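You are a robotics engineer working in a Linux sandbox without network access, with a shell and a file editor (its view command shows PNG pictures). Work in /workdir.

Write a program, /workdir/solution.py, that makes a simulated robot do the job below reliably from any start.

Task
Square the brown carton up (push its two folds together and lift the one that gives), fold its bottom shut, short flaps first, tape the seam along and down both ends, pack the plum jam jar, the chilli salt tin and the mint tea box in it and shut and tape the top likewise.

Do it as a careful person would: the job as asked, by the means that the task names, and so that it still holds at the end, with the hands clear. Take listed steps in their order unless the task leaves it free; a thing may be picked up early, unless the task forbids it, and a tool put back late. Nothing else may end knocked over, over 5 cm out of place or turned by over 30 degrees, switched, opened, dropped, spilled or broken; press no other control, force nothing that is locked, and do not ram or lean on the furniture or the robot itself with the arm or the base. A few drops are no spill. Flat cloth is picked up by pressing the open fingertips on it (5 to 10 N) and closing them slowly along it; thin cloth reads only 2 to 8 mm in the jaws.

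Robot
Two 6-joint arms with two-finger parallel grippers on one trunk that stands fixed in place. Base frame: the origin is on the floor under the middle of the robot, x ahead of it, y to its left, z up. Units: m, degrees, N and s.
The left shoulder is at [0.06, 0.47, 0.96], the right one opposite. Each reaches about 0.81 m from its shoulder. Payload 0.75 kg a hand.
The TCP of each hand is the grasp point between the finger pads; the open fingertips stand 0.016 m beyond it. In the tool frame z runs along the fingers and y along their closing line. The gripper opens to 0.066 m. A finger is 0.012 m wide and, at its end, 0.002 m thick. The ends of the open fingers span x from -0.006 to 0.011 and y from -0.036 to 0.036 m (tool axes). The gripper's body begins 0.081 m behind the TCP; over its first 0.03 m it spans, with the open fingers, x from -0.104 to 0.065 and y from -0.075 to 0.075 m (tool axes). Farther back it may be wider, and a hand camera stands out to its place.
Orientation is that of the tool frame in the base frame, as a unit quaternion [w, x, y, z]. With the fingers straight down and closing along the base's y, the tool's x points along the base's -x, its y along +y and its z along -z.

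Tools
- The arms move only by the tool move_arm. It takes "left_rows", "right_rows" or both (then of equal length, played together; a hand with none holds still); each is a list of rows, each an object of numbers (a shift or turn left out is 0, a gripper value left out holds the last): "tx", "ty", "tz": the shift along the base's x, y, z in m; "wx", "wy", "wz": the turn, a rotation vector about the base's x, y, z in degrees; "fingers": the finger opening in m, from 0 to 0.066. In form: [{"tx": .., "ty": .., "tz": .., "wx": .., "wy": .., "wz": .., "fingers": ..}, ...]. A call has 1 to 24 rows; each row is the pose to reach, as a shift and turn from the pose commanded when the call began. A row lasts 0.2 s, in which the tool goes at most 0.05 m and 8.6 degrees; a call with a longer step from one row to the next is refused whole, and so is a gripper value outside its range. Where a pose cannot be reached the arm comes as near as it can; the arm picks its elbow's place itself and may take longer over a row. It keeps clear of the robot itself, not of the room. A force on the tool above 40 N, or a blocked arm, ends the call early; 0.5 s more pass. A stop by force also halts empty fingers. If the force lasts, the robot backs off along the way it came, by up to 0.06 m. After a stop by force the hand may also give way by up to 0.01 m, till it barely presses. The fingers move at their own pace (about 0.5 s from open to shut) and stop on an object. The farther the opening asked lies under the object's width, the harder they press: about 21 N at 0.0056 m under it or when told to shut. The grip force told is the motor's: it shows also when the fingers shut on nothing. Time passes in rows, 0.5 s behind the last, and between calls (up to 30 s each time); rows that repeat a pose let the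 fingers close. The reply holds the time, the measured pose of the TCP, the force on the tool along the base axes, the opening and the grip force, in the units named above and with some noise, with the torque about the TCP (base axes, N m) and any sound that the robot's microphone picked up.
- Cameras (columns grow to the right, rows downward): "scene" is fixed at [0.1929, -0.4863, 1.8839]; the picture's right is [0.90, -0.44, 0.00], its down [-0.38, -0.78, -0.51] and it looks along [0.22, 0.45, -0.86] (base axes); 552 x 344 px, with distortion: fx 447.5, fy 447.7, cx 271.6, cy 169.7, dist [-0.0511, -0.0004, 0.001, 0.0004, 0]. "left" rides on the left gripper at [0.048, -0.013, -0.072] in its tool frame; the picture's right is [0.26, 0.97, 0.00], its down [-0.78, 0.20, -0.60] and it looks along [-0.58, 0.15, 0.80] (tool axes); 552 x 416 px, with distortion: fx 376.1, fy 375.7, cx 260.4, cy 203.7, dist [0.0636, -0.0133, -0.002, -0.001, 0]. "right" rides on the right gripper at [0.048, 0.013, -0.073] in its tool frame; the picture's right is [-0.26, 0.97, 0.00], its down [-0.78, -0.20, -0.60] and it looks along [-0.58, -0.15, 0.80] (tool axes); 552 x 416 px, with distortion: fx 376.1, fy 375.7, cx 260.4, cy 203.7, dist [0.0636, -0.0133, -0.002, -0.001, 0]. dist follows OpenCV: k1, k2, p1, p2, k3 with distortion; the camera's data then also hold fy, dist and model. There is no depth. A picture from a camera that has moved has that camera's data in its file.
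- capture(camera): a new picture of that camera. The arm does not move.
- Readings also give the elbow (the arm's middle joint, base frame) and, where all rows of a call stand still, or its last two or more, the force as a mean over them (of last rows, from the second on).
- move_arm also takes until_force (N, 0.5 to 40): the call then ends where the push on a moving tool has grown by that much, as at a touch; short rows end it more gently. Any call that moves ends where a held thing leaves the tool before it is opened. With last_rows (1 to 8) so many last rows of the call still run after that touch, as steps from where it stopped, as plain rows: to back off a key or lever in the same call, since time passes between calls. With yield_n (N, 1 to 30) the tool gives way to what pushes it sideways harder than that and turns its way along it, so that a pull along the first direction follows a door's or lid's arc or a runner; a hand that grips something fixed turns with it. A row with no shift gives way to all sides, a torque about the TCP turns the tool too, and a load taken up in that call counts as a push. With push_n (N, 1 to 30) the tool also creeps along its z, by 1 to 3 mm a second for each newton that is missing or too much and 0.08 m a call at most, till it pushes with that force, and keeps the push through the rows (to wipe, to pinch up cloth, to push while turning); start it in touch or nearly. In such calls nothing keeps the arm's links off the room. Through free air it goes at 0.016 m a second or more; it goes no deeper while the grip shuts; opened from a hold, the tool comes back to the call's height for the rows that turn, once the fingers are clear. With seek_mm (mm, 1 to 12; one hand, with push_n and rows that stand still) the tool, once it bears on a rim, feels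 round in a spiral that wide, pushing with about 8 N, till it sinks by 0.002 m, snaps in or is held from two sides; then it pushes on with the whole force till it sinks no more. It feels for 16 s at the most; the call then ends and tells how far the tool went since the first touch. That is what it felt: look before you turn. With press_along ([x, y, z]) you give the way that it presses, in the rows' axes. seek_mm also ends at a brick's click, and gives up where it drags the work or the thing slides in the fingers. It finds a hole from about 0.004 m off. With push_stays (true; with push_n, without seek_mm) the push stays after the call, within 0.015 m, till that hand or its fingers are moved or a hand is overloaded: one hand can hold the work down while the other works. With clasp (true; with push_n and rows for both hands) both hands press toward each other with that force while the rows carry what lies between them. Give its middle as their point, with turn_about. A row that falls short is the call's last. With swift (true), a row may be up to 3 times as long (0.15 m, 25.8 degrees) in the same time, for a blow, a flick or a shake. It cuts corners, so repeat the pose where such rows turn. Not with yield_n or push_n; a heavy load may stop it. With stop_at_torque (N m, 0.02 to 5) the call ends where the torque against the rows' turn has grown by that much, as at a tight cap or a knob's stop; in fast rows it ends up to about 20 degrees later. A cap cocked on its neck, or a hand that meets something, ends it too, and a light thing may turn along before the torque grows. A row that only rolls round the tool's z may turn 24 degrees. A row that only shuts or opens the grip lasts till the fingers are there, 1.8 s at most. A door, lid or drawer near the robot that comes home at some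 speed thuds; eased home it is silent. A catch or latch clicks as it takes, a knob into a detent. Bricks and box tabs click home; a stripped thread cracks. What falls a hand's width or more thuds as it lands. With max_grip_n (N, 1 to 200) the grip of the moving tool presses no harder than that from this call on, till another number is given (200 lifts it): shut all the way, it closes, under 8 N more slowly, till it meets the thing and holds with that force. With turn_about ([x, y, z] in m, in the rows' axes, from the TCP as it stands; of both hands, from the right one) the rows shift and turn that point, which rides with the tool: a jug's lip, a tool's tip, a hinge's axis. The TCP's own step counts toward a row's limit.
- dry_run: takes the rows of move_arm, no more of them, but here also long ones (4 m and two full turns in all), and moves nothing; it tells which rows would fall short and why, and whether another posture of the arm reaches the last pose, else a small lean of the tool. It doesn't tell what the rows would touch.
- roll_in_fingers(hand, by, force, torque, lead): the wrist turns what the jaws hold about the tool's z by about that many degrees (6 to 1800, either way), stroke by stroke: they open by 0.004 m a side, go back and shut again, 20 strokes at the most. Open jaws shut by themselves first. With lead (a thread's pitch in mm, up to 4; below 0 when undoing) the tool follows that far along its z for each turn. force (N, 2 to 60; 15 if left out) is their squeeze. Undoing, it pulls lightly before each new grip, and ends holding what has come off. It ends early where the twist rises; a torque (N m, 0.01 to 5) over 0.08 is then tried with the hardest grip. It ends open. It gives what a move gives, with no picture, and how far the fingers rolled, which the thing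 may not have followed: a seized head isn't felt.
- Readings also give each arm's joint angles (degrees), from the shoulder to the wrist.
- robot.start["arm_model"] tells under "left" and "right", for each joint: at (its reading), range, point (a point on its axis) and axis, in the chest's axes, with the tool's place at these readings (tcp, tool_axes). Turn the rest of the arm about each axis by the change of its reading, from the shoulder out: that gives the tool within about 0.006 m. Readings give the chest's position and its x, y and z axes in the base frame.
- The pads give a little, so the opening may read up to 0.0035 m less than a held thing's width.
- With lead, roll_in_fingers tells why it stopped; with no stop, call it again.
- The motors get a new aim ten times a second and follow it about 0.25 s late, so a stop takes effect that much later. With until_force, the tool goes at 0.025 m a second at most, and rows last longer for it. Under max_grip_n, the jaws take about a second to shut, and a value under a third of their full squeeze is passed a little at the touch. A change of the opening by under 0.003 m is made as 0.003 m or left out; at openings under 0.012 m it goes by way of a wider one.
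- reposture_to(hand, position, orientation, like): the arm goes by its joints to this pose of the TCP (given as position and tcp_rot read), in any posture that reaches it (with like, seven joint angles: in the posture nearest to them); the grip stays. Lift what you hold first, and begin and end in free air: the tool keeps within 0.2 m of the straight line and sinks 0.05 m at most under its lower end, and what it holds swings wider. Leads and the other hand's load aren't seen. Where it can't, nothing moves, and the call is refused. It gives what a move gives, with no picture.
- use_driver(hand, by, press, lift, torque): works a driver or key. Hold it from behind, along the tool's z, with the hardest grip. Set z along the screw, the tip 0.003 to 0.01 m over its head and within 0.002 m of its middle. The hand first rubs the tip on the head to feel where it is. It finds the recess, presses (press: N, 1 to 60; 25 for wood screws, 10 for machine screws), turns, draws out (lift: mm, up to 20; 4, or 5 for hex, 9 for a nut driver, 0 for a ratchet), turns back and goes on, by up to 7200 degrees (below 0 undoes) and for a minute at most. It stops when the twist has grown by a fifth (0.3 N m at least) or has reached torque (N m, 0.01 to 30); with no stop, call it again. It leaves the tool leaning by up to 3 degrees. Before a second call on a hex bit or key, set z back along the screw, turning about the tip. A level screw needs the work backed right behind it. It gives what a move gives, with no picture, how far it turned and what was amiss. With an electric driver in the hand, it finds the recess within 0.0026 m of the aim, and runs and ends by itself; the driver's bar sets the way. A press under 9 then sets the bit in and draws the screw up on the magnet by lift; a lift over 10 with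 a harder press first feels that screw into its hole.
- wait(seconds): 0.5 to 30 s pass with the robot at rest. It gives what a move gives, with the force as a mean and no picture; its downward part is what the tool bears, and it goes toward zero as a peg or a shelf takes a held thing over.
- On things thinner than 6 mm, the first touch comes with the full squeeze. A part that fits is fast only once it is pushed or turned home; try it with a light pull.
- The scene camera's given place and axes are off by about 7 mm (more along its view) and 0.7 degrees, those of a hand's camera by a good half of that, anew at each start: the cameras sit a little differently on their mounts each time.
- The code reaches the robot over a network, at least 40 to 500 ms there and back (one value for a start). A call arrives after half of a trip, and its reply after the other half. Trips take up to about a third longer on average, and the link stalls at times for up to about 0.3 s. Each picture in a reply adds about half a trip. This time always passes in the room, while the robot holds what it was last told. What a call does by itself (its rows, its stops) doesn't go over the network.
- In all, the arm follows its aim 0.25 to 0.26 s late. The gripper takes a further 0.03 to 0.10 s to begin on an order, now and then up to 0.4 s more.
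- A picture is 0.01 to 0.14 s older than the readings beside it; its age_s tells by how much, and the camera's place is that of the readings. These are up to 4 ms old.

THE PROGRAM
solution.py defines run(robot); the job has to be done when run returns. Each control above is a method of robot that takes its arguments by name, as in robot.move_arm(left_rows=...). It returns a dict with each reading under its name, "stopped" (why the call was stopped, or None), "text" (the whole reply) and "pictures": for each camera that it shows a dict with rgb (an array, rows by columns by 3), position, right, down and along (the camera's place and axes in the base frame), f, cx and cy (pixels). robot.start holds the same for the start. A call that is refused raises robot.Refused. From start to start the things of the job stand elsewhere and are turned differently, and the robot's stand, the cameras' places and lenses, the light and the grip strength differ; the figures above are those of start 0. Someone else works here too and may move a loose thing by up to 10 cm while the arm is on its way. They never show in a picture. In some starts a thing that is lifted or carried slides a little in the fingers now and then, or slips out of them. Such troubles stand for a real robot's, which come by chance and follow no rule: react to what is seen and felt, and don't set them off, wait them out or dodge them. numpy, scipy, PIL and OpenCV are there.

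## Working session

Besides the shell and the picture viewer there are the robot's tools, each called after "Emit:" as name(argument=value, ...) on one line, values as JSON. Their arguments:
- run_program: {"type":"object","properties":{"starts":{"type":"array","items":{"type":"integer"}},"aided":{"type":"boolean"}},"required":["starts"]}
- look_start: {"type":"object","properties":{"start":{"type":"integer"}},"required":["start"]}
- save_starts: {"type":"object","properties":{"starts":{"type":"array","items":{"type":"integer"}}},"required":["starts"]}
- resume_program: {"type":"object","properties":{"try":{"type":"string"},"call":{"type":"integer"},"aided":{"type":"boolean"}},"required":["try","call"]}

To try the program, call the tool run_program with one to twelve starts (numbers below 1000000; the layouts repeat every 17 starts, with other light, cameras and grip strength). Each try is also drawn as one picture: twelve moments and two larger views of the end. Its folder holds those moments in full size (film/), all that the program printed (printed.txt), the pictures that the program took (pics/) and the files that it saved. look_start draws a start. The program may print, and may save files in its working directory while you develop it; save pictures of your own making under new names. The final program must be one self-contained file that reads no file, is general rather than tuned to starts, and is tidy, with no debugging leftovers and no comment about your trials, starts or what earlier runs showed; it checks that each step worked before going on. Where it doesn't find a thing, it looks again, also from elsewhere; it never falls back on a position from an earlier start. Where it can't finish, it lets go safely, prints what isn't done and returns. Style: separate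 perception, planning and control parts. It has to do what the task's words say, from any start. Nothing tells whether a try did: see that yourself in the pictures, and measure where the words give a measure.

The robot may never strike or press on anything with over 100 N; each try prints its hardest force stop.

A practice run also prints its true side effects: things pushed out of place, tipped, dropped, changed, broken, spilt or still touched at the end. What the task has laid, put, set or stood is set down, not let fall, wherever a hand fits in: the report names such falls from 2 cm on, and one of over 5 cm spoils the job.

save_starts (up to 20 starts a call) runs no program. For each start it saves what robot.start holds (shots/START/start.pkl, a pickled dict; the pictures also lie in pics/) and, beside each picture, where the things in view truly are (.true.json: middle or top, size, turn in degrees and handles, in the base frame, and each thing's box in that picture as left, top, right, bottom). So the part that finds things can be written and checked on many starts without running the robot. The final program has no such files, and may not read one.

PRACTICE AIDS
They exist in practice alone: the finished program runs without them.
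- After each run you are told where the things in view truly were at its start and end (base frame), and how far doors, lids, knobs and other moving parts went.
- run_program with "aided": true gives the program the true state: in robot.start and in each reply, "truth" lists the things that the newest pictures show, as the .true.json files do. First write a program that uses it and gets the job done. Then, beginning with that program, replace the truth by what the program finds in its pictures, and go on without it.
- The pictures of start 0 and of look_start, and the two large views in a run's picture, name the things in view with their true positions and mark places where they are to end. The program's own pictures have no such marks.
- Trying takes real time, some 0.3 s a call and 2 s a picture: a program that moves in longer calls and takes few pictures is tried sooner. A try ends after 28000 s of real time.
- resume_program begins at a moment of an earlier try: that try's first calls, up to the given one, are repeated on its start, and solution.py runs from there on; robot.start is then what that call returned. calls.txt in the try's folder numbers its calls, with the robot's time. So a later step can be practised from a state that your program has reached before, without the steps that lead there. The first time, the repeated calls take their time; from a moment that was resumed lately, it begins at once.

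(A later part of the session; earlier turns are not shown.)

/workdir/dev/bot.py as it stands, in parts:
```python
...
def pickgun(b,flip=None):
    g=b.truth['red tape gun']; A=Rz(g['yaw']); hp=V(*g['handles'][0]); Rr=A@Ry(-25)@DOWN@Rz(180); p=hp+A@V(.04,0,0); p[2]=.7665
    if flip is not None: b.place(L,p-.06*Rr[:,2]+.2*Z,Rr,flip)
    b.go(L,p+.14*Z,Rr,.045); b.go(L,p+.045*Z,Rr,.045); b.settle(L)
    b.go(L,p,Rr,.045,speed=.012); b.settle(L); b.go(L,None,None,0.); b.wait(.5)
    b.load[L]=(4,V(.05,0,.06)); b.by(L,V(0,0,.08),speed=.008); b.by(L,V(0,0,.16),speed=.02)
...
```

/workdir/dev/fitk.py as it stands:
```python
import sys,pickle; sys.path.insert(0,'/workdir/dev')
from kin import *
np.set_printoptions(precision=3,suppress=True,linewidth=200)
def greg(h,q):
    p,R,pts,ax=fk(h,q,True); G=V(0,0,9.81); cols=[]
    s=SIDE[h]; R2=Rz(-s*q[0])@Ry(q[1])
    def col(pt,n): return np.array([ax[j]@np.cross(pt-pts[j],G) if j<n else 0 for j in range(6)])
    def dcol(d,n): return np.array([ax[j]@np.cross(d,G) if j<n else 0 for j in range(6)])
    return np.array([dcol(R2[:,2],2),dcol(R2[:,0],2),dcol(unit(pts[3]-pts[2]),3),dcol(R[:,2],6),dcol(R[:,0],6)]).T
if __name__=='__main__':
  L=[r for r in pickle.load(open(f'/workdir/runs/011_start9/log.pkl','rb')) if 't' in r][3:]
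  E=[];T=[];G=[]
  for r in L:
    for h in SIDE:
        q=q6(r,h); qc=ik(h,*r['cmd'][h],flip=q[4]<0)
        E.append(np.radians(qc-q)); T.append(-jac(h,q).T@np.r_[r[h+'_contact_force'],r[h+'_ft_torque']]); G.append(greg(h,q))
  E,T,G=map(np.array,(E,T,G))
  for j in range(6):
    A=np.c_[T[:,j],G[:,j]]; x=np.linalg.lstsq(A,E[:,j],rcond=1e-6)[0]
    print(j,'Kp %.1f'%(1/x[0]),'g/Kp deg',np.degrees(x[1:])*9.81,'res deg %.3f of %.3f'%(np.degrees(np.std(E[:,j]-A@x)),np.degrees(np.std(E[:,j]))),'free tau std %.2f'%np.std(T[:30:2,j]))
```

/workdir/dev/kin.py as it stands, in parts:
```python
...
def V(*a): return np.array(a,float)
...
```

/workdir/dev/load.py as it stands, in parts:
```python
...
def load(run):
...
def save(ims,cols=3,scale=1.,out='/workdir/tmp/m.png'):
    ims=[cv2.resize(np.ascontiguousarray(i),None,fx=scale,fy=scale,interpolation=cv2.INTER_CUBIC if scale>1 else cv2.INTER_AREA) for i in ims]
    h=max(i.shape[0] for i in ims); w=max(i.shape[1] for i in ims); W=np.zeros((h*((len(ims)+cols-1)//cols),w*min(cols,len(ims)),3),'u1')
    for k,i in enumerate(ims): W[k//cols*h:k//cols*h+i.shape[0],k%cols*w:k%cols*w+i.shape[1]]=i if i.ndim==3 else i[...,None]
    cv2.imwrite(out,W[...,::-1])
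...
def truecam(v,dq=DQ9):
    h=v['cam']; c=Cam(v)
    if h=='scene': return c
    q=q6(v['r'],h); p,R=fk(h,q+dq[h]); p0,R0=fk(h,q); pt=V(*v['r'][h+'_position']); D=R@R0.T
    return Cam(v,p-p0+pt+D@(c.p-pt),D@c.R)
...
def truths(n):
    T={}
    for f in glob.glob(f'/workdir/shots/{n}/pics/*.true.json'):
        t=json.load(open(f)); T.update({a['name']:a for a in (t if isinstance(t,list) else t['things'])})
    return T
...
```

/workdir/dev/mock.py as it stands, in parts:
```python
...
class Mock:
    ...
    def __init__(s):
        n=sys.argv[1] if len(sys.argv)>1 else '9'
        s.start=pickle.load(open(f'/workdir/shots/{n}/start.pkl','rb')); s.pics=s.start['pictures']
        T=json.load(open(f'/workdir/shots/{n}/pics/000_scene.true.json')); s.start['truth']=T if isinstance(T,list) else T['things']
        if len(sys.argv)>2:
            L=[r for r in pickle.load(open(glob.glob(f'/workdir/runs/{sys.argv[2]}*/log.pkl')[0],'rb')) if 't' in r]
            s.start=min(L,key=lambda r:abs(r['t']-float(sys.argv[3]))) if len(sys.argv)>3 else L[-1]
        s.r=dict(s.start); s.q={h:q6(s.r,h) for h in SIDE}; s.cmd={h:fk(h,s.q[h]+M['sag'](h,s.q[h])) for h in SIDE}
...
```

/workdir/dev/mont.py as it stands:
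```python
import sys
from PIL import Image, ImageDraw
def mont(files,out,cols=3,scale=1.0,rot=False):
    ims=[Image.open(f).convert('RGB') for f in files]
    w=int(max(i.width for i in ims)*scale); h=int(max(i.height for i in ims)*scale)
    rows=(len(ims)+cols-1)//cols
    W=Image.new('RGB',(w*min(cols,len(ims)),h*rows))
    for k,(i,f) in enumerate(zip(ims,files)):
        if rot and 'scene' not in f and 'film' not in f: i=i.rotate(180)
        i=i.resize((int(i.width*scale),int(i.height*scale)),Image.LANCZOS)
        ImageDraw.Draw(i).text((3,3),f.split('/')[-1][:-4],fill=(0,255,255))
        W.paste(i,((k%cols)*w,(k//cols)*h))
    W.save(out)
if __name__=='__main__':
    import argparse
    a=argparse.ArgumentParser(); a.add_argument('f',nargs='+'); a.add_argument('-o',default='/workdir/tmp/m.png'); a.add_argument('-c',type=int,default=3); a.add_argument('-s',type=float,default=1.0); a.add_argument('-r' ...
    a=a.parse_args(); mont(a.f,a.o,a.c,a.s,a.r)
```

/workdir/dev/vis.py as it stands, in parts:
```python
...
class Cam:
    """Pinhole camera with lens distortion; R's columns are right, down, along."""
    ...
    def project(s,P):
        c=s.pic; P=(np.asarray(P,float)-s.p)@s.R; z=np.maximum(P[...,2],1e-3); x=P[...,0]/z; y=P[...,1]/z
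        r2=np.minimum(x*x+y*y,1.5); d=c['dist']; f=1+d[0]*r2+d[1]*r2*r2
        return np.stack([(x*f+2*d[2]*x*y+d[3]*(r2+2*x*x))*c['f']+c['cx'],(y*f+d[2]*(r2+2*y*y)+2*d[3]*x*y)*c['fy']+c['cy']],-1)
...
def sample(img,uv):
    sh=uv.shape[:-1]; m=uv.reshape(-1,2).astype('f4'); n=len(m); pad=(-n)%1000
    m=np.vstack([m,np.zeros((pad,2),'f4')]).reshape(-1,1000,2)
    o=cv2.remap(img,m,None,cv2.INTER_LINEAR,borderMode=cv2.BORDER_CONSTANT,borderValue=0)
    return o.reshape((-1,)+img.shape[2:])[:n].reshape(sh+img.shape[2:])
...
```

```bash
cd /workdir; cat dev/vis.py dev/cal1.py dev/cal2.py; cat dev/load.py | head -60; python3 - <<'EOF'
import pickle
r=pickle.load(open('shots/9/start.pkl','rb'))
print(r.keys()); print({k:(v if k!='rgb' else v.shape) for k,v in r['pictures']['left'].items()})
EOF
```

```text
import cv2
from scipy.optimize import least_squares
class Cam:
    """Pinhole camera with lens distortion; R's columns are right, down, along."""
    def __init__(s,pic,p=None,R=None):
        s.pic=pic; s.p=np.asarray(pic['position'],float) if p is None else p
        if R is None:
            u,_,v=np.linalg.svd(np.column_stack([pic['right'],pic['down'],pic['along']])); R=u@v
        s.R=R
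    def project(s,P):
        c=s.pic; P=(np.asarray(P,float)-s.p)@s.R; z=np.maximum(P[...,2],1e-3); x=P[...,0]/z; y=P[...,1]/z
        r2=np.minimum(x*x+y*y,1.5); d=c['dist']; f=1+d[0]*r2+d[1]*r2*r2
        return np.stack([(x*f+2*d[2]*x*y+d[3]*(r2+2*x*x))*c['f']+c['cx'],(y*f+d[2]*(r2+2*y*y)+2*d[3]*x*y)*c['fy']+c['cy']],-1)
    def rays(s,uv):
        c=s.pic; K=np.array([[c['f'],0,c['cx']],[0,c['fy'],c['cy']],[0,0,1.]])
        n=cv2.undistortPoints(np.asarray(uv,float).reshape(-1,1,2),K,np.asarray(c['dist'],float))[:,0]
        return np.c_[n,np.ones(len(n))]@s.R.T
    def on_plane(s,uv,z):
        d=s.rays(uv); return s.p+d*((z-s.p[2])/d[:,2])[:,None]
def sample(img,uv):
    sh=uv.shape[:-1]; m=uv.reshape(-1,2).astype('f4'); n=len(m); pad=(-n)%1000
    m=np.vstack([m,np.zeros((pad,2),'f4')]).reshape(-1,1000,2)
    o=cv2.remap(img,m,None,cv2.INTER_LINEAR,borderMode=cv2.BORDER_CONSTANT,borderValue=0)
    return o.reshape((-1,)+img.shape[2:])[:n].reshape(sh+img.shape[2:])
def logimg(rgb): return np.log(rgb.astype('f4')+12)
exec(open('/workdir/dev/load.py').read())
L,views=load('011')
def zt(v): return np.where(v<-.045,.7522,.7522-(v+.045)*.0349)
def edges(d=(.1235,.1195,.003)):
    a,b,g=d; S=[]
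    def seg(u0,v0,u1,v1,kind,z=None):
        n=max(2,int(np.hypot(u1-u0,v1-v0)/.008)); t=(np.arange(n)+.5)/n; u=u0+(u1-u0)*t; v=v0+(v1-v0)*t
        for i in range(n): S.append((u[i],v[i],zt(v[i]) if z is None else z,u1-u0,v1-v0,kind))
    for s in (1,-1):
        seg(s*a,-.25,s*a,-.05,0); seg(s*.055,-.255+g,s*.12,-.255+g,0); seg(s*.055,.105-g,s*.115,.105-g,0)
        seg(s*.055,-.045-g,s*.115,-.045-g,2);seg(s*.055,-.045+g,s*.115,-.045+g,3)
        seg(s*.0485,-.25,s*.0485,-.05,1); seg(s*.0445,-.04,s*.0445,.1,1)
    seg(-.04,-.045,.04,-.045,1)
    return np.array(S)
E=edges(); O=V(.4145,.07,0)
P=E[:,:3]+O; T=np.c_[E[:,3:5],np.zeros(len(E))]; T/=np.linalg.norm(T,axis=1)[:,None]; KIND=E[:,5]
def scores(v,cam,R):
    uv=cam.project(P); t=cam.project(P+T*.001)-uv; ppm=np.linalg.norm(t,axis=1); t/=ppm[:,None]
    ny=cam.project(P+np.cross([0,0,1],T)*.001)-uv
    n=np.c_[-t[:,1],t[:,0]]; n*=np.sign((n*ny).sum(1))[:,None]
    o=np.arange(-R-4,R+5); G=uv[:,None,None]+o[None,:,None,None]*n[:,None,None]+np.arange(-3,4)[None,None,:,None]*t[:,None,None]
    I=sample(v['log'],G).mean(2); ok=sample(v['ok'],G).min((1,2))>.99
    g=I[:,5:-3]-I[:,3:-5]; l=I.mean(2)
    S=np.linalg.norm(g,axis=2)
    S=np.where(KIND[:,None]==1,(l[:,:-8]+l[:,8:])/2-l[:,4:-4],S)
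    S=np.where(KIND[:,None]==2,g.mean(2)*np.sign(np.cross([0,0,1],T)[:,1:2])*-1,S); S=np.where(KIND[:,None]==3,g.mean(2)*np.sign(np.cross([0,0,1],T)[:,1:2]),S)
    return uv,n,S,ok
for h in SIDE:
    st=np.array([v['rgb'] for v in views if v['cam']==h]).astype('f4').mean(3); m=(np.percentile(st,80,axis=0)>85).astype('u1')
    m=cv2.erode(m,np.ones((7,7)),borderValue=0)
    for v in views:
        if v['cam']==h: v['ok']=m.astype('f4')
views[0]['ok']=np.ones(views[0]['rgb'].shape[:2],'f4')
ims=[]
for v in views:
    v['log']=cv2.GaussianBlur(logimg(v['rgb']),(0,0),.8); c0=Cam(v)
    mk=lambda x:Cam(v,c0.p+x[:3]*1e-3,rv(x[3:])@c0.R)
    x=np.zeros(6)
    # coarse: rotation about the camera only
    if v['cam']!='scene':
        lum=cv2.GaussianBlur(v['log'].mean(2),(0,0),1.5); D=np.maximum(cv2.GaussianBlur(lum,(0,0),6)-lum,0)*v['ok']; D=np.sqrt(cv2.GaussianBlur(D,(0,0),1.5))
        Q=P[KIND>0]; best=(-1,None)
        for wz in np.arange(-9,9.1,1.):
            for wy in np.arange(-9,9.1,.6):
                W=np.c_[np.arange(-10,10.1,.6),np.full(34,wy),np.full(34,wz)]
                Rm=Rot.from_rotvec(np.radians(W)).as_matrix(); sc=sample(D,c0.project(np.einsum('nj,kji->kni',Q-c0.p,Rm)+c0.p)).sum(1)
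                if sc.max()>best[0]: best=(sc.max(),W[sc.argmax()])
        x[3:]=best[1]
    for R in (10,8,5,4,3,3):
        uv,n,S,ok=scores(v,mk(x),R); k=S.argmax(1); ok&=(k>0)&(k<2*R)&(S.max(1)>.02); k=np.clip(k,1,2*R-1); i=np.arange(len(k))
        a,b_,c=S[i,k-1],S[i,k],S[i,k+1]; off=k-R+.5*(a-c)/np.minimum(a-2*b_+c,-1e-6); tg=uv+n*off[:,None]
        f=lambda x:np.r_[((mk(x).project(P)-tg)*n).sum(1)[ok],x[:3]/15]
        x=least_squares(f,x,loss='cauchy',f_scale=max(.6,R/5)).x
    v['x']=x; v['obs']=(P[ok],tg[ok],n[ok],KIND[ok]); v['true']=mk(x); res=f(x)
    o=''
    if v['cam']!='scene':
        Rt=quat2R(v['r'][v['cam']+'_tcp_rot']); pt=V(*v['r'][v['cam']+'_position']); tcp=mk(x).p+rv(x[3:])@(pt-c0.p)
        o=f"toolrot {np.round(Rt.T@x[3:],1)} tcp err {np.round((tcp-pt)*1e3,1)} in tool {np.round(Rt.T@(tcp-pt)*1e3,1)} q {q6(v['r'],v['cam']).round()}"
    print(v['cam'][0],ok.sum(),'%.2f'%np.median(np.abs(res)),o or x)
pickle.dump([{k:v[k] for k in v if k not in('log','ok','rgb','true')} for v in views],open('/workdir/tmp/cal1.pkl','wb'))
exec(open('/workdir/dev/load.py').read())
sys.path.insert(0,'/workdir/dev')
from fitk import greg
np.set_printoptions(precision=2,suppress=True,linewidth=200)
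views=pickle.load(open('/workdir/tmp/cal1b.pkl','rb'))
for h in SIDE:
    vs=[v for v in views if v['cam']==h and len(v['obs'][0])>90]
    for v in vs:
        c=Cam(v); Rt=quat2R(v['r'][h+'_tcp_rot']); pt=V(*v['r'][h+'_position']); v['q']=q6(v['r'],h); v['m']=(Rt.T@(c.p-pt),Rt.T@c.R); v['t']=(pt,Rt); v['g']=greg(h,v['q']); v['fk']=fk(h,v['q'])
        v['e']=ik(h,*v['r']['cmd'][h])-v['q']
    def model(v,x):
        G=v['g']/9.81
        gq=G@V(0,0,0,1,0)*V(0,x[12],x[13],x[14],x[15],0)+V(0,x[16]*G[1,0]+x[17]*G[1,2],x[18]*G[2,2],0,0,0)
        dq=x[:6]+gq+x[19:25]*(v['q']-V(50,25,80,10,70,0))/100+x[25:31]*np.tanh((v['e']-V(0,-1,-.8,0,0,0))/.2)
        p,R=fk(h,v['q']+dq); p0,R0=v['fk']; p=p-p0+v['t'][0]; R=R@R0.T@v['t'][1]
        Rb=rv(x[34:37]); s0=V(.06,.47*SIDE[h],.96); p=s0+Rb@(p-s0)+x[31:34]*1e-3; R=Rb@R
        return Cam(v,p+R@(v['m'][0]+x[6:9]*1e-3),R@rv(x[9:12])@v['m'][1]),p
    sig=np.r_[[3]*6,[3]*3,[.5]*3,[1]*7,[1]*6,[.3]*6,[4]*3,[.5]*3]
    for name,idx in (('offs',range(6)),('offs+mount',range(12)),('+grav',range(19)),('+grav+scale',range(25)),('+grav+backlash',[*range(19),*range(25,31)]),('+grav+base',[*range(19),*range(31,37)]),('all',range(37))):
        idx=list(idx)
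        def full(y): x=np.zeros(37); x[idx]=y; return x
        def f(y):
            x=full(y); return np.r_[np.concatenate([((model(v,x)[0].project(v['obs'][0])-v['obs'][1])*v['obs'][2]).sum(1) for v in vs]),3*y/sig[idx]]
        y=least_squares(f,np.zeros(len(idx)),loss='soft_l1',f_scale=1).x; r=f(y)
        print(h,name,'med %.2f p90 %.2f'%(np.median(np.abs(r)),np.percentile(np.abs(r),90)),y if name in('offs+mount','+grav','all') else '')
import sys,pickle,glob,os
exec(open('/workdir/dev/kin.py').read()); exec(open('/workdir/dev/vis.py').read())
np.set_printoptions(precision=3,suppress=True,linewidth=200)
def load(run):
    run=glob.glob(f'/workdir/runs/{run}*')[0]
    L=pickle.load(open(f'{run}/log.pkl','rb')); files=sorted(glob.glob(f'{run}/pics/*.png')); files=[f for f in files if not os.path.basename(f).startswith('000')]
    views=[];k=0; last=L[0]
    n=sum(len(r['pics']) for r in L[1:]); files=files[len(files)-n:]
    for r in L[1:]:
        if 't' in r: last=r
        for c,p in r['pics'].items():
            assert c in files[k]; views.append(dict(p,cam=c,file=files[k],r=last,truth=r.get('truth'),rgb=cv2.imread(files[k])[...,::-1].copy())); k+=1
    return L,views
def save(ims,cols=3,scale=1.,out='/workdir/tmp/m.png'):
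    ims=[cv2.resize(np.ascontiguousarray(i),None,fx=scale,fy=scale,interpolation=cv2.INTER_CUBIC if scale>1 else cv2.INTER_AREA) for i in ims]
    h=max(i.shape[0] for i in ims); w=max(i.shape[1] for i in ims); W=np.zeros((h*((len(ims)+cols-1)//cols),w*min(cols,len(ims)),3),'u1')
    for k,i in enumerate(ims): W[k//cols*h:k//cols*h+i.shape[0],k%cols*w:k%cols*w+i.shape[1]]=i if i.ndim==3 else i[...,None]
    cv2.imwrite(out,W[...,::-1])
DQ9={'left':V(0.43,0.39,-0.44,-2.41,0.92,-4.7),'right':V(0.69,-0.02,-0.01,-2.63,1.1,0.12)}
def truecam(v,dq=DQ9):
    h=v['cam']; c=Cam(v)
    if h=='scene': return c
    q=q6(v['r'],h); p,R=fk(h,q+dq[h]); p0,R0=fk(h,q); pt=V(*v['r'][h+'_position']); D=R@R0.T
    return Cam(v,p-p0+pt+D@(c.p-pt),D@c.R)
def ortho(v,cam,z,x0,x1,y0,y1,res=.0005,grid=.02):
    X,Y=np.meshgrid(np.arange(x1,x0,-res),np.arange(y1,y0,-res),indexing='ij')
    o=sample(v['rgb'],cam.project(np.stack([X,Y,0*X+z],-1))).copy()
    for x in np.arange(np.ceil(x0/grid)*grid,x1,grid):
        r=int(round((x1-x)/res)); o[r,::4]=(0,255,255); cv2.putText(o,'%.2f'%x,(0,r),0,.35,(0,0,255))
    for y in np.arange(np.ceil(y0/grid)*grid,y1,grid):
        r=min(int(round((y1-y)/res)),o.shape[1]-1); o[::4,r]=(0,255,255); cv2.putText(o,'%.2f'%y,(r,10),0,.35,(0,0,255))
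    return o
def drawflat(v,cam,O,A):
    im=v['rgb'].copy()
    def seg(a,b,c=(0,255,0)):
        P=O+np.linspace(a,b,30)@A.T; uv=cam.project(P); ok=((P-cam.p)@cam.R[:,2])>.03
        for u in uv[ok]: cv2.circle(im,tuple(np.round(u).astype(int)),1,c,-1)
    z=.751
    for x in (-.1235,-.0485,.0485,.1235): seg(V(x,-.255,z),V(x,-.045,z))
    for x in (-.1195,-.0445,.0445,.1195): seg(V(x,-.045,z),V(x,.105,.746))
    for y,zz in ((-.255,z),(-.045,z),(.105,.746)): seg(V(-.12,y,zz),V(.12,y,zz))
    return im[::-1,::-1] if v['cam']!='scene' else im
import json
def truths(n):
    T={}
    for f in glob.glob(f'/workdir/shots/{n}/pics/*.true.json'):
        t=json.load(open(f)); T.update({a['name']:a for a in (t if isinstance(t,list) else t['things'])})
    return T
def flatpose(T):
    for k,d in (('back wall',-.15),('left wall',.03),('right wall',-.18)):
        w=T.get('brown carton '+k)
        if w:
            yaw=np.degrees(np.arctan2(-w['axis'][1],-w['axis'][0])); return V(*w['centre'][:2],0)-Rz(yaw)@V(0,d,0),yaw
dict_keys(['stopped', 'text', 't', 'left_position', 'left_tcp_rot', 'left_contact_force', 'left_ft_torque', 'left_gripper_width', 'left_grip_force', 'left_joint angles', 'left_elbow', 'right_position', 'right_tcp_rot', 'right_contact_force', 'right_ft_torque', 'right_gripper_width', 'right_grip_force', 'right_joint angles', 'right_elbow', 'chest position', 'chest axes', 'pictures', 'arm_model'])
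{'position': array([0.2872, 0.0984, 1.0733]), 'right': array([-0.2521,  0.9675,  0.0203]), 'down': array([0.785 , 0.1922, 0.5888]), 'along': array([ 0.5658,  0.1645, -0.808 ]), 'f': 376.1, 'cx': 260.4, 'cy': 203.7, 'fy': 375.7, 'dist': array([ 0.0636, -0.0133, -0.002 , -0.001 ,  0.    ]), 'model': 'radial', 'age_s': 0.051, 'rgb': (416, 552, 3)}
```

```bash
cd /workdir; python3 dev/mont.py $(for i in $(seq 0 16); do echo shots/$i/pics/000_scene.png; done) -c 4 -s 0.8; for r in runs/0*; do echo -n "$r:$(ls $r/pics 2>/dev/null | grep -c 'left.png')/$(ls $r/pics 2>/dev/null | grep -c 'right.png')/$(ls $r/pics 2>/dev/null | grep -c 'scene.png') "; done | sed 's/runs\///g;s/_start/s/g'
```

```text
002s1:1/1/1 003s0:5/3/2 004s0:7/1/1 005s3:2/2/2 006s3:1/1/3 007s3:1/1/1 008s3:4/4/1 009s3:2/2/2 010s3:0/0/1 011s9:17/17/2 012s9:2/1/1 013s9:1/1/1 014s9:10/1/2 015s9:13/1/1 016s9:2/6/3 017s9:0/2/0 018s9:1/1/1 019s9:2/1/9 020s9:1/1/8 021s9:1/1/8 022s9:1/9/1 023s9:0/0/10 024s9:0/4/7 025s9:1/1/16 026s9:1/1/12 027s9:0/0/3 028s9:0/0/7 029s9:0/0/8 030s9:5/0/1 031s9:1/1/14 032s9:1/1/10 033s9:0/0/6 034s9:0/0/9 035s9:0/0/8 036s9:0/0/15 037s9:0/0/6 038s9:3/0/5 039s9:0/7/7 040s9:0/2/1 041s9:0/1/16 042s9:2/0/10 043s9:0/2/19 044s9:0/2/18 045s9:1/1/12 046s9:0/1/12 047s9:0/1/2 048s9:0/0/8 049s9:0/0/7 050s9:0/0/7 051s9:0/0/25 052s9:0/1/7 053s9:0/0/5 054s9:0/1/10 055s9:0/1/8 056s9:0/1/14 057s9:0/1/8 
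```

View /workdir/tmp/m.png

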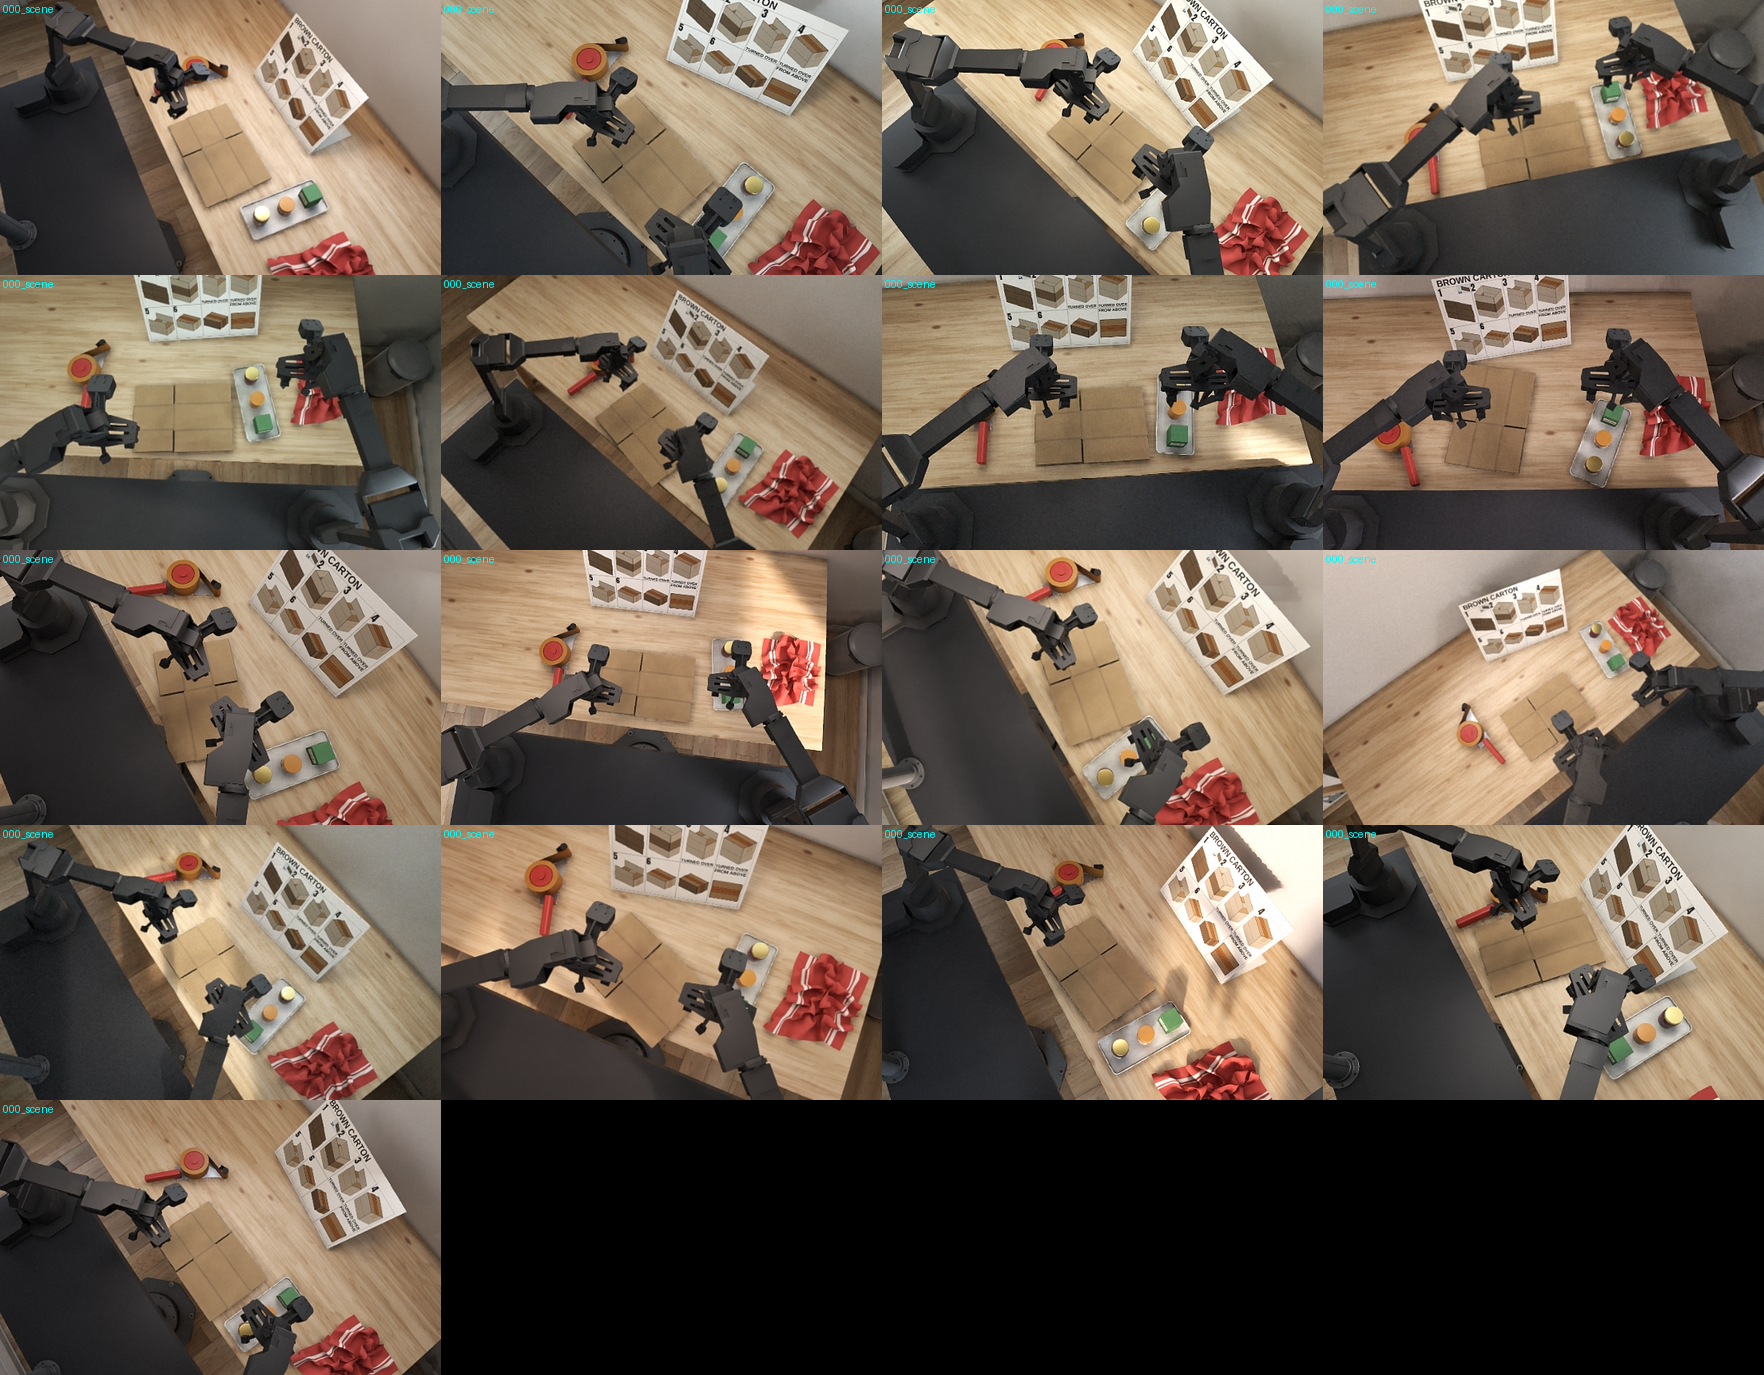

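```bash
cd /workdir; ls runs/045_start9/pics | grep -v json | grep -v scene; python3 dev/mont.py runs/045_start9/pics/*left.png runs/045_start9/pics/*right.png -c 2 -r -o tmp/m2.png; python3 - <<'EOF'
exec(open('dev/load.py').read())
ims=[]
for n in range(17):
    r=pickle.load(open(f'shots/{n}/start.pkl','rb')); v=r['pictures']['scene']; c=Cam(v)
    X,Y=np.meshgrid(np.arange(.9,.1,-.004),np.arange(.7,-.7,-.004),indexing='ij')
    o=sample(v['rgb'],c.project(np.stack([X,Y,0*X+.74],-1))).copy()
    for x in (.2,.25,.3,.7): o[int((.9-x)/.004),::3]=(0,255,255)
    cv2.putText(o,str(n),(2,14),0,.5,(0,255,0)); ims.append(o)
    T=truths(n); print(n,c.p.round(2),[(k[-4:],np.round(T[k]['centre'][:2],2).tolist(),T[k]['yaw']) for k in('leaflet','pantry tray','red tape gun') if k in T])
save(ims,4)
EOF
```

```text
214_left.png
216_right.png
0 [ 0.19 -0.49  1.88] [(' gun', [0.51, 0.4], 0.0)]
1 [ 0.32 -0.11  1.73] [('tray', [0.47, -0.24], 91.0), (' gun', [0.5, 0.36], 12.0)]
2 [ 0.15 -0.13  1.7 ] [('tray', [0.37, -0.23], -92.0), (' gun', [0.48, 0.41], 19.0)]
3 [0.04 0.07 1.74] [('tray', [0.34, -0.26], -90.0)]
4 [ 0.2  -0.15  1.71] [('tray', [0.46, -0.28], 103.0)]
5 [ 0.   -0.25  2.03] [(' gun', [0.43, 0.43], -8.0)]
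6 [0.04 0.03 1.72] [('tray', [0.39, -0.23], 81.0)]
7 [ 0.1  -0.09  1.71] [('tray', [0.34, -0.29], -114.0), (' gun', [0.33, 0.38], 23.0)]
8 [ 0.26 -0.14  1.72] [('tray', [0.46, -0.25], -102.0), (' gun', [0.45, 0.44], -22.0)]
9 [ 0.27 -0.07  1.78] [('tray', [0.49, -0.31], 97.0), (' gun', [0.46, 0.35], 0.0)]
10 [ 0.33 -0.2   1.73] [('tray', [0.36, -0.29], -83.0), (' gun', [0.46, 0.33], -3.0)]
11 [0.41 0.21 1.78] [('tray', [0.56, -0.28], 81.0)]
12 [ 0.23 -0.37  1.99] [('tray', [0.53, -0.25], 102.0)]
13 [ 0.31 -0.12  1.69] [('tray', [0.5, -0.31], 86.0)]
14 [ 0.24 -0.4   1.86] [(' gun', [0.51, 0.38], 12.0)]
15 [ 0.19 -0.31  1.7 ] [('flet', [0.72, 0.01], -96.0), ('tray', [0.52, -0.29], 90.0), (' gun', [0.37, 0.29], -2.0)]
16 [ 0.35 -0.12  1.78] [('tray', [0.46, -0.26], -91.0)]
```

View /workdir/tmp/m.png

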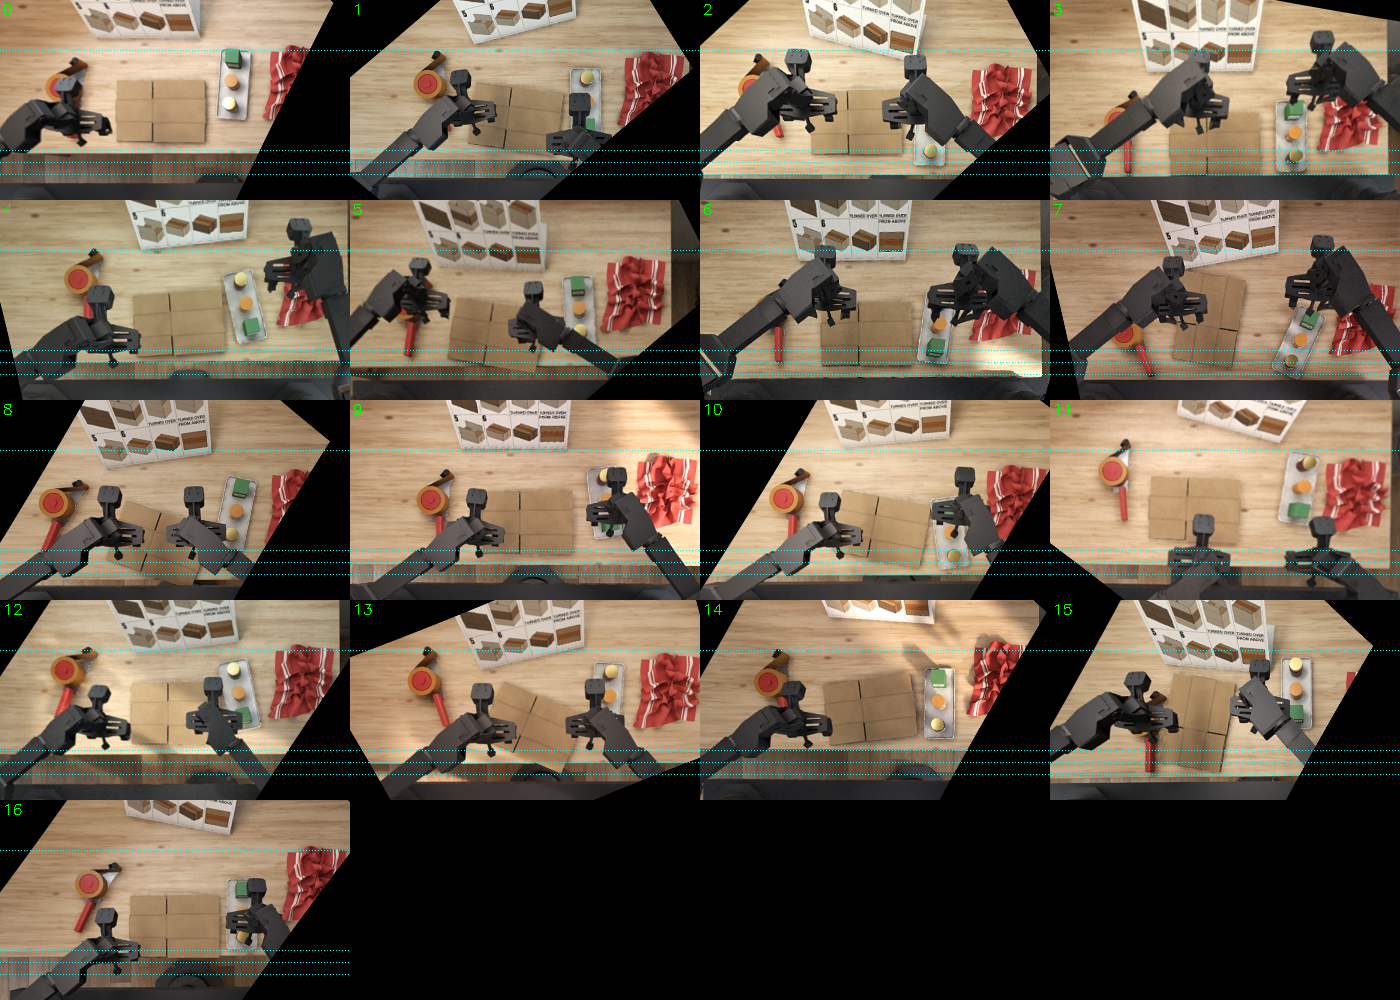

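View /workdir/tmp/m2.png

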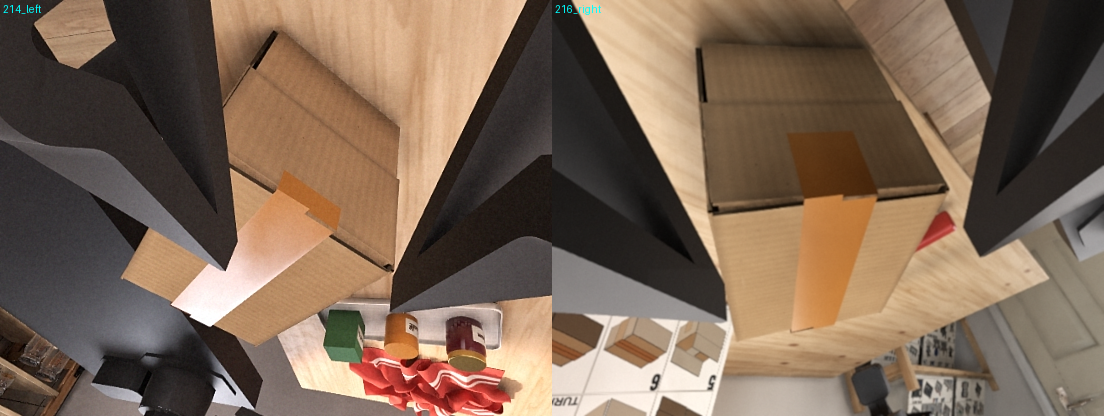

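```bash
cd /workdir; ls runs/030_start9/pics/*left.png runs/038_start9/pics/*left.png runs/042_start9/pics/*left.png runs/041_start9/pics/*right.png runs/043_start9/pics/*right.png runs/044_start9/pics/*right.png; python3 dev/mont.py runs/030_start9/pics/*left.png runs/042_start9/pics/*left.png runs/044_start9/pics/*right.png -c 3 -r -s 0.9
```

```text
runs/030_start9/pics/060_left.png
runs/030_start9/pics/066_left.png
runs/030_start9/pics/068_left.png
runs/030_start9/pics/070_left.png
runs/030_start9/pics/073_left.png
runs/038_start9/pics/123_left.png
runs/038_start9/pics/126_left.png
runs/038_start9/pics/129_left.png
runs/041_start9/pics/166_right.png
runs/042_start9/pics/112_left.png
runs/042_start9/pics/128_left.png
runs/043_start9/pics/158_right.png
runs/043_start9/pics/166_right.png
runs/044_start9/pics/159_right.png
runs/044_start9/pics/167_right.png
```

View /workdir/tmp/m.png

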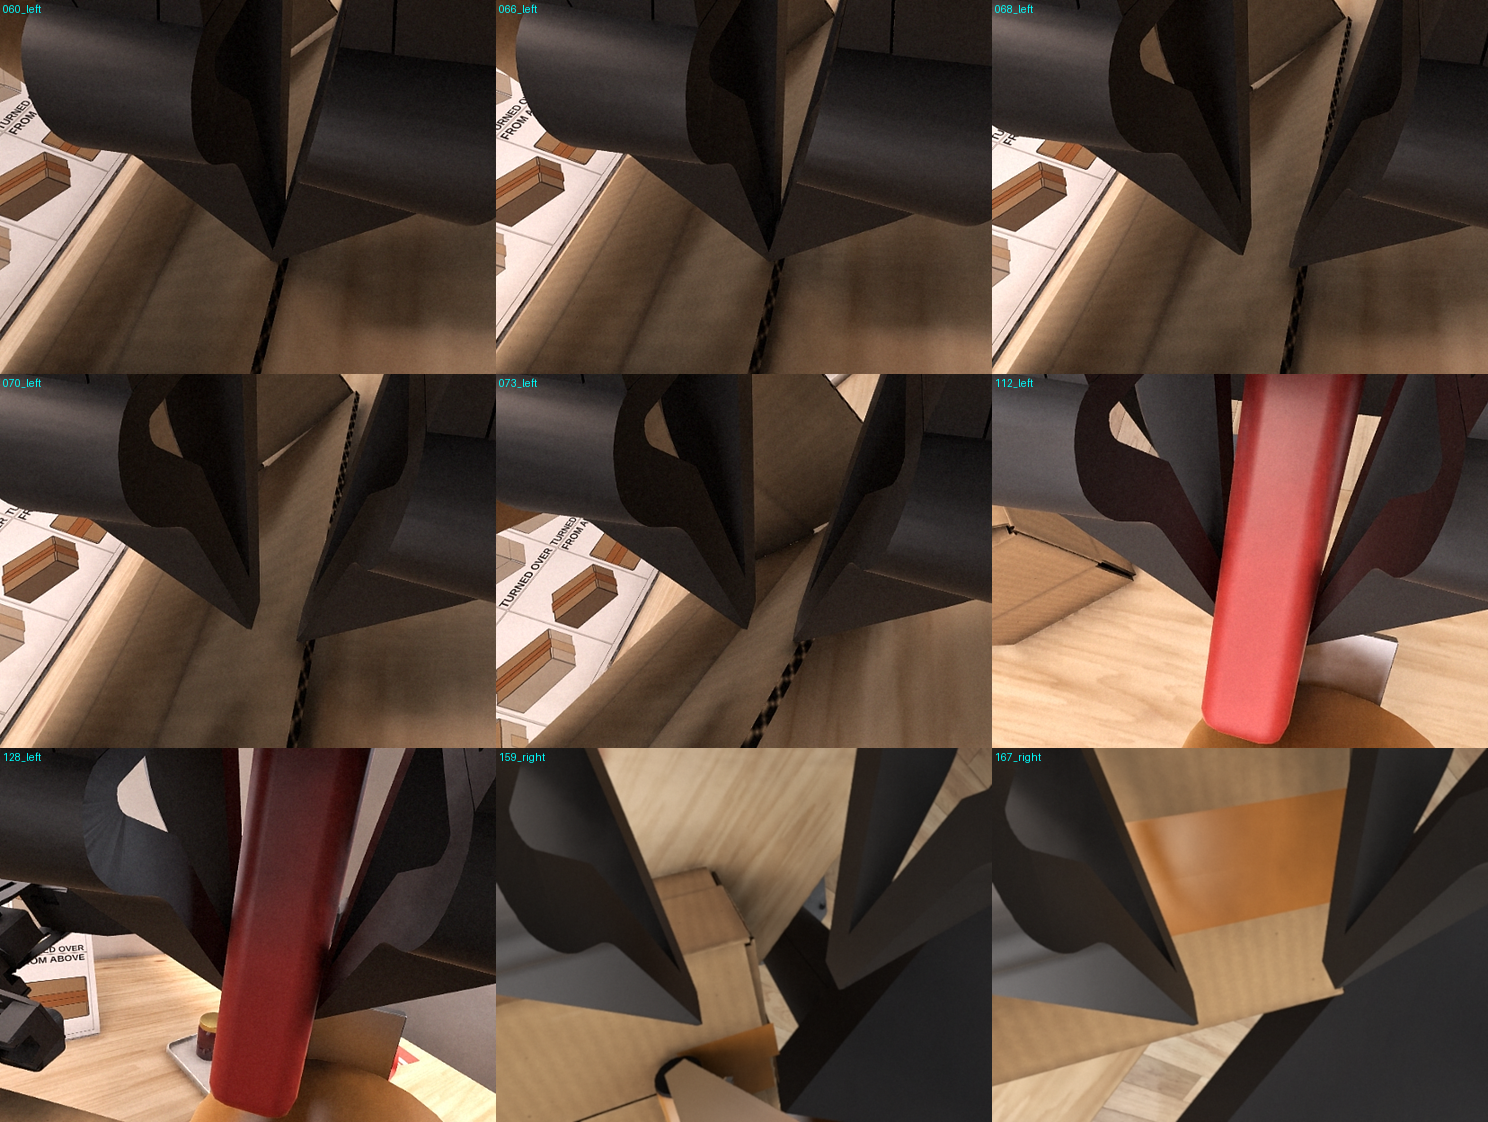

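```bash
cd /workdir; python3 - <<'EOF'
exec(open('dev/load.py').read())
ims=[]
for run in ('014','015'):
    L,views=load(run)
    for v in views:
        if v['cam']!='left': continue
        c=truecam(v); uv=c.project(V(.58,.31,.77))
        if 30<uv[0]<520 and 30<uv[1]<390 and (V(.58,.31,.77)-c.p)@c.R[:,2]>0: ims.append(v['rgb'][::-1,::-1].copy()); cv2.putText(ims[-1],v['file'][-28:],(3,14),0,.45,(0,255,255))
print(len(ims)); save(ims[:9],3,.9)
EOF
```

```text
15
```

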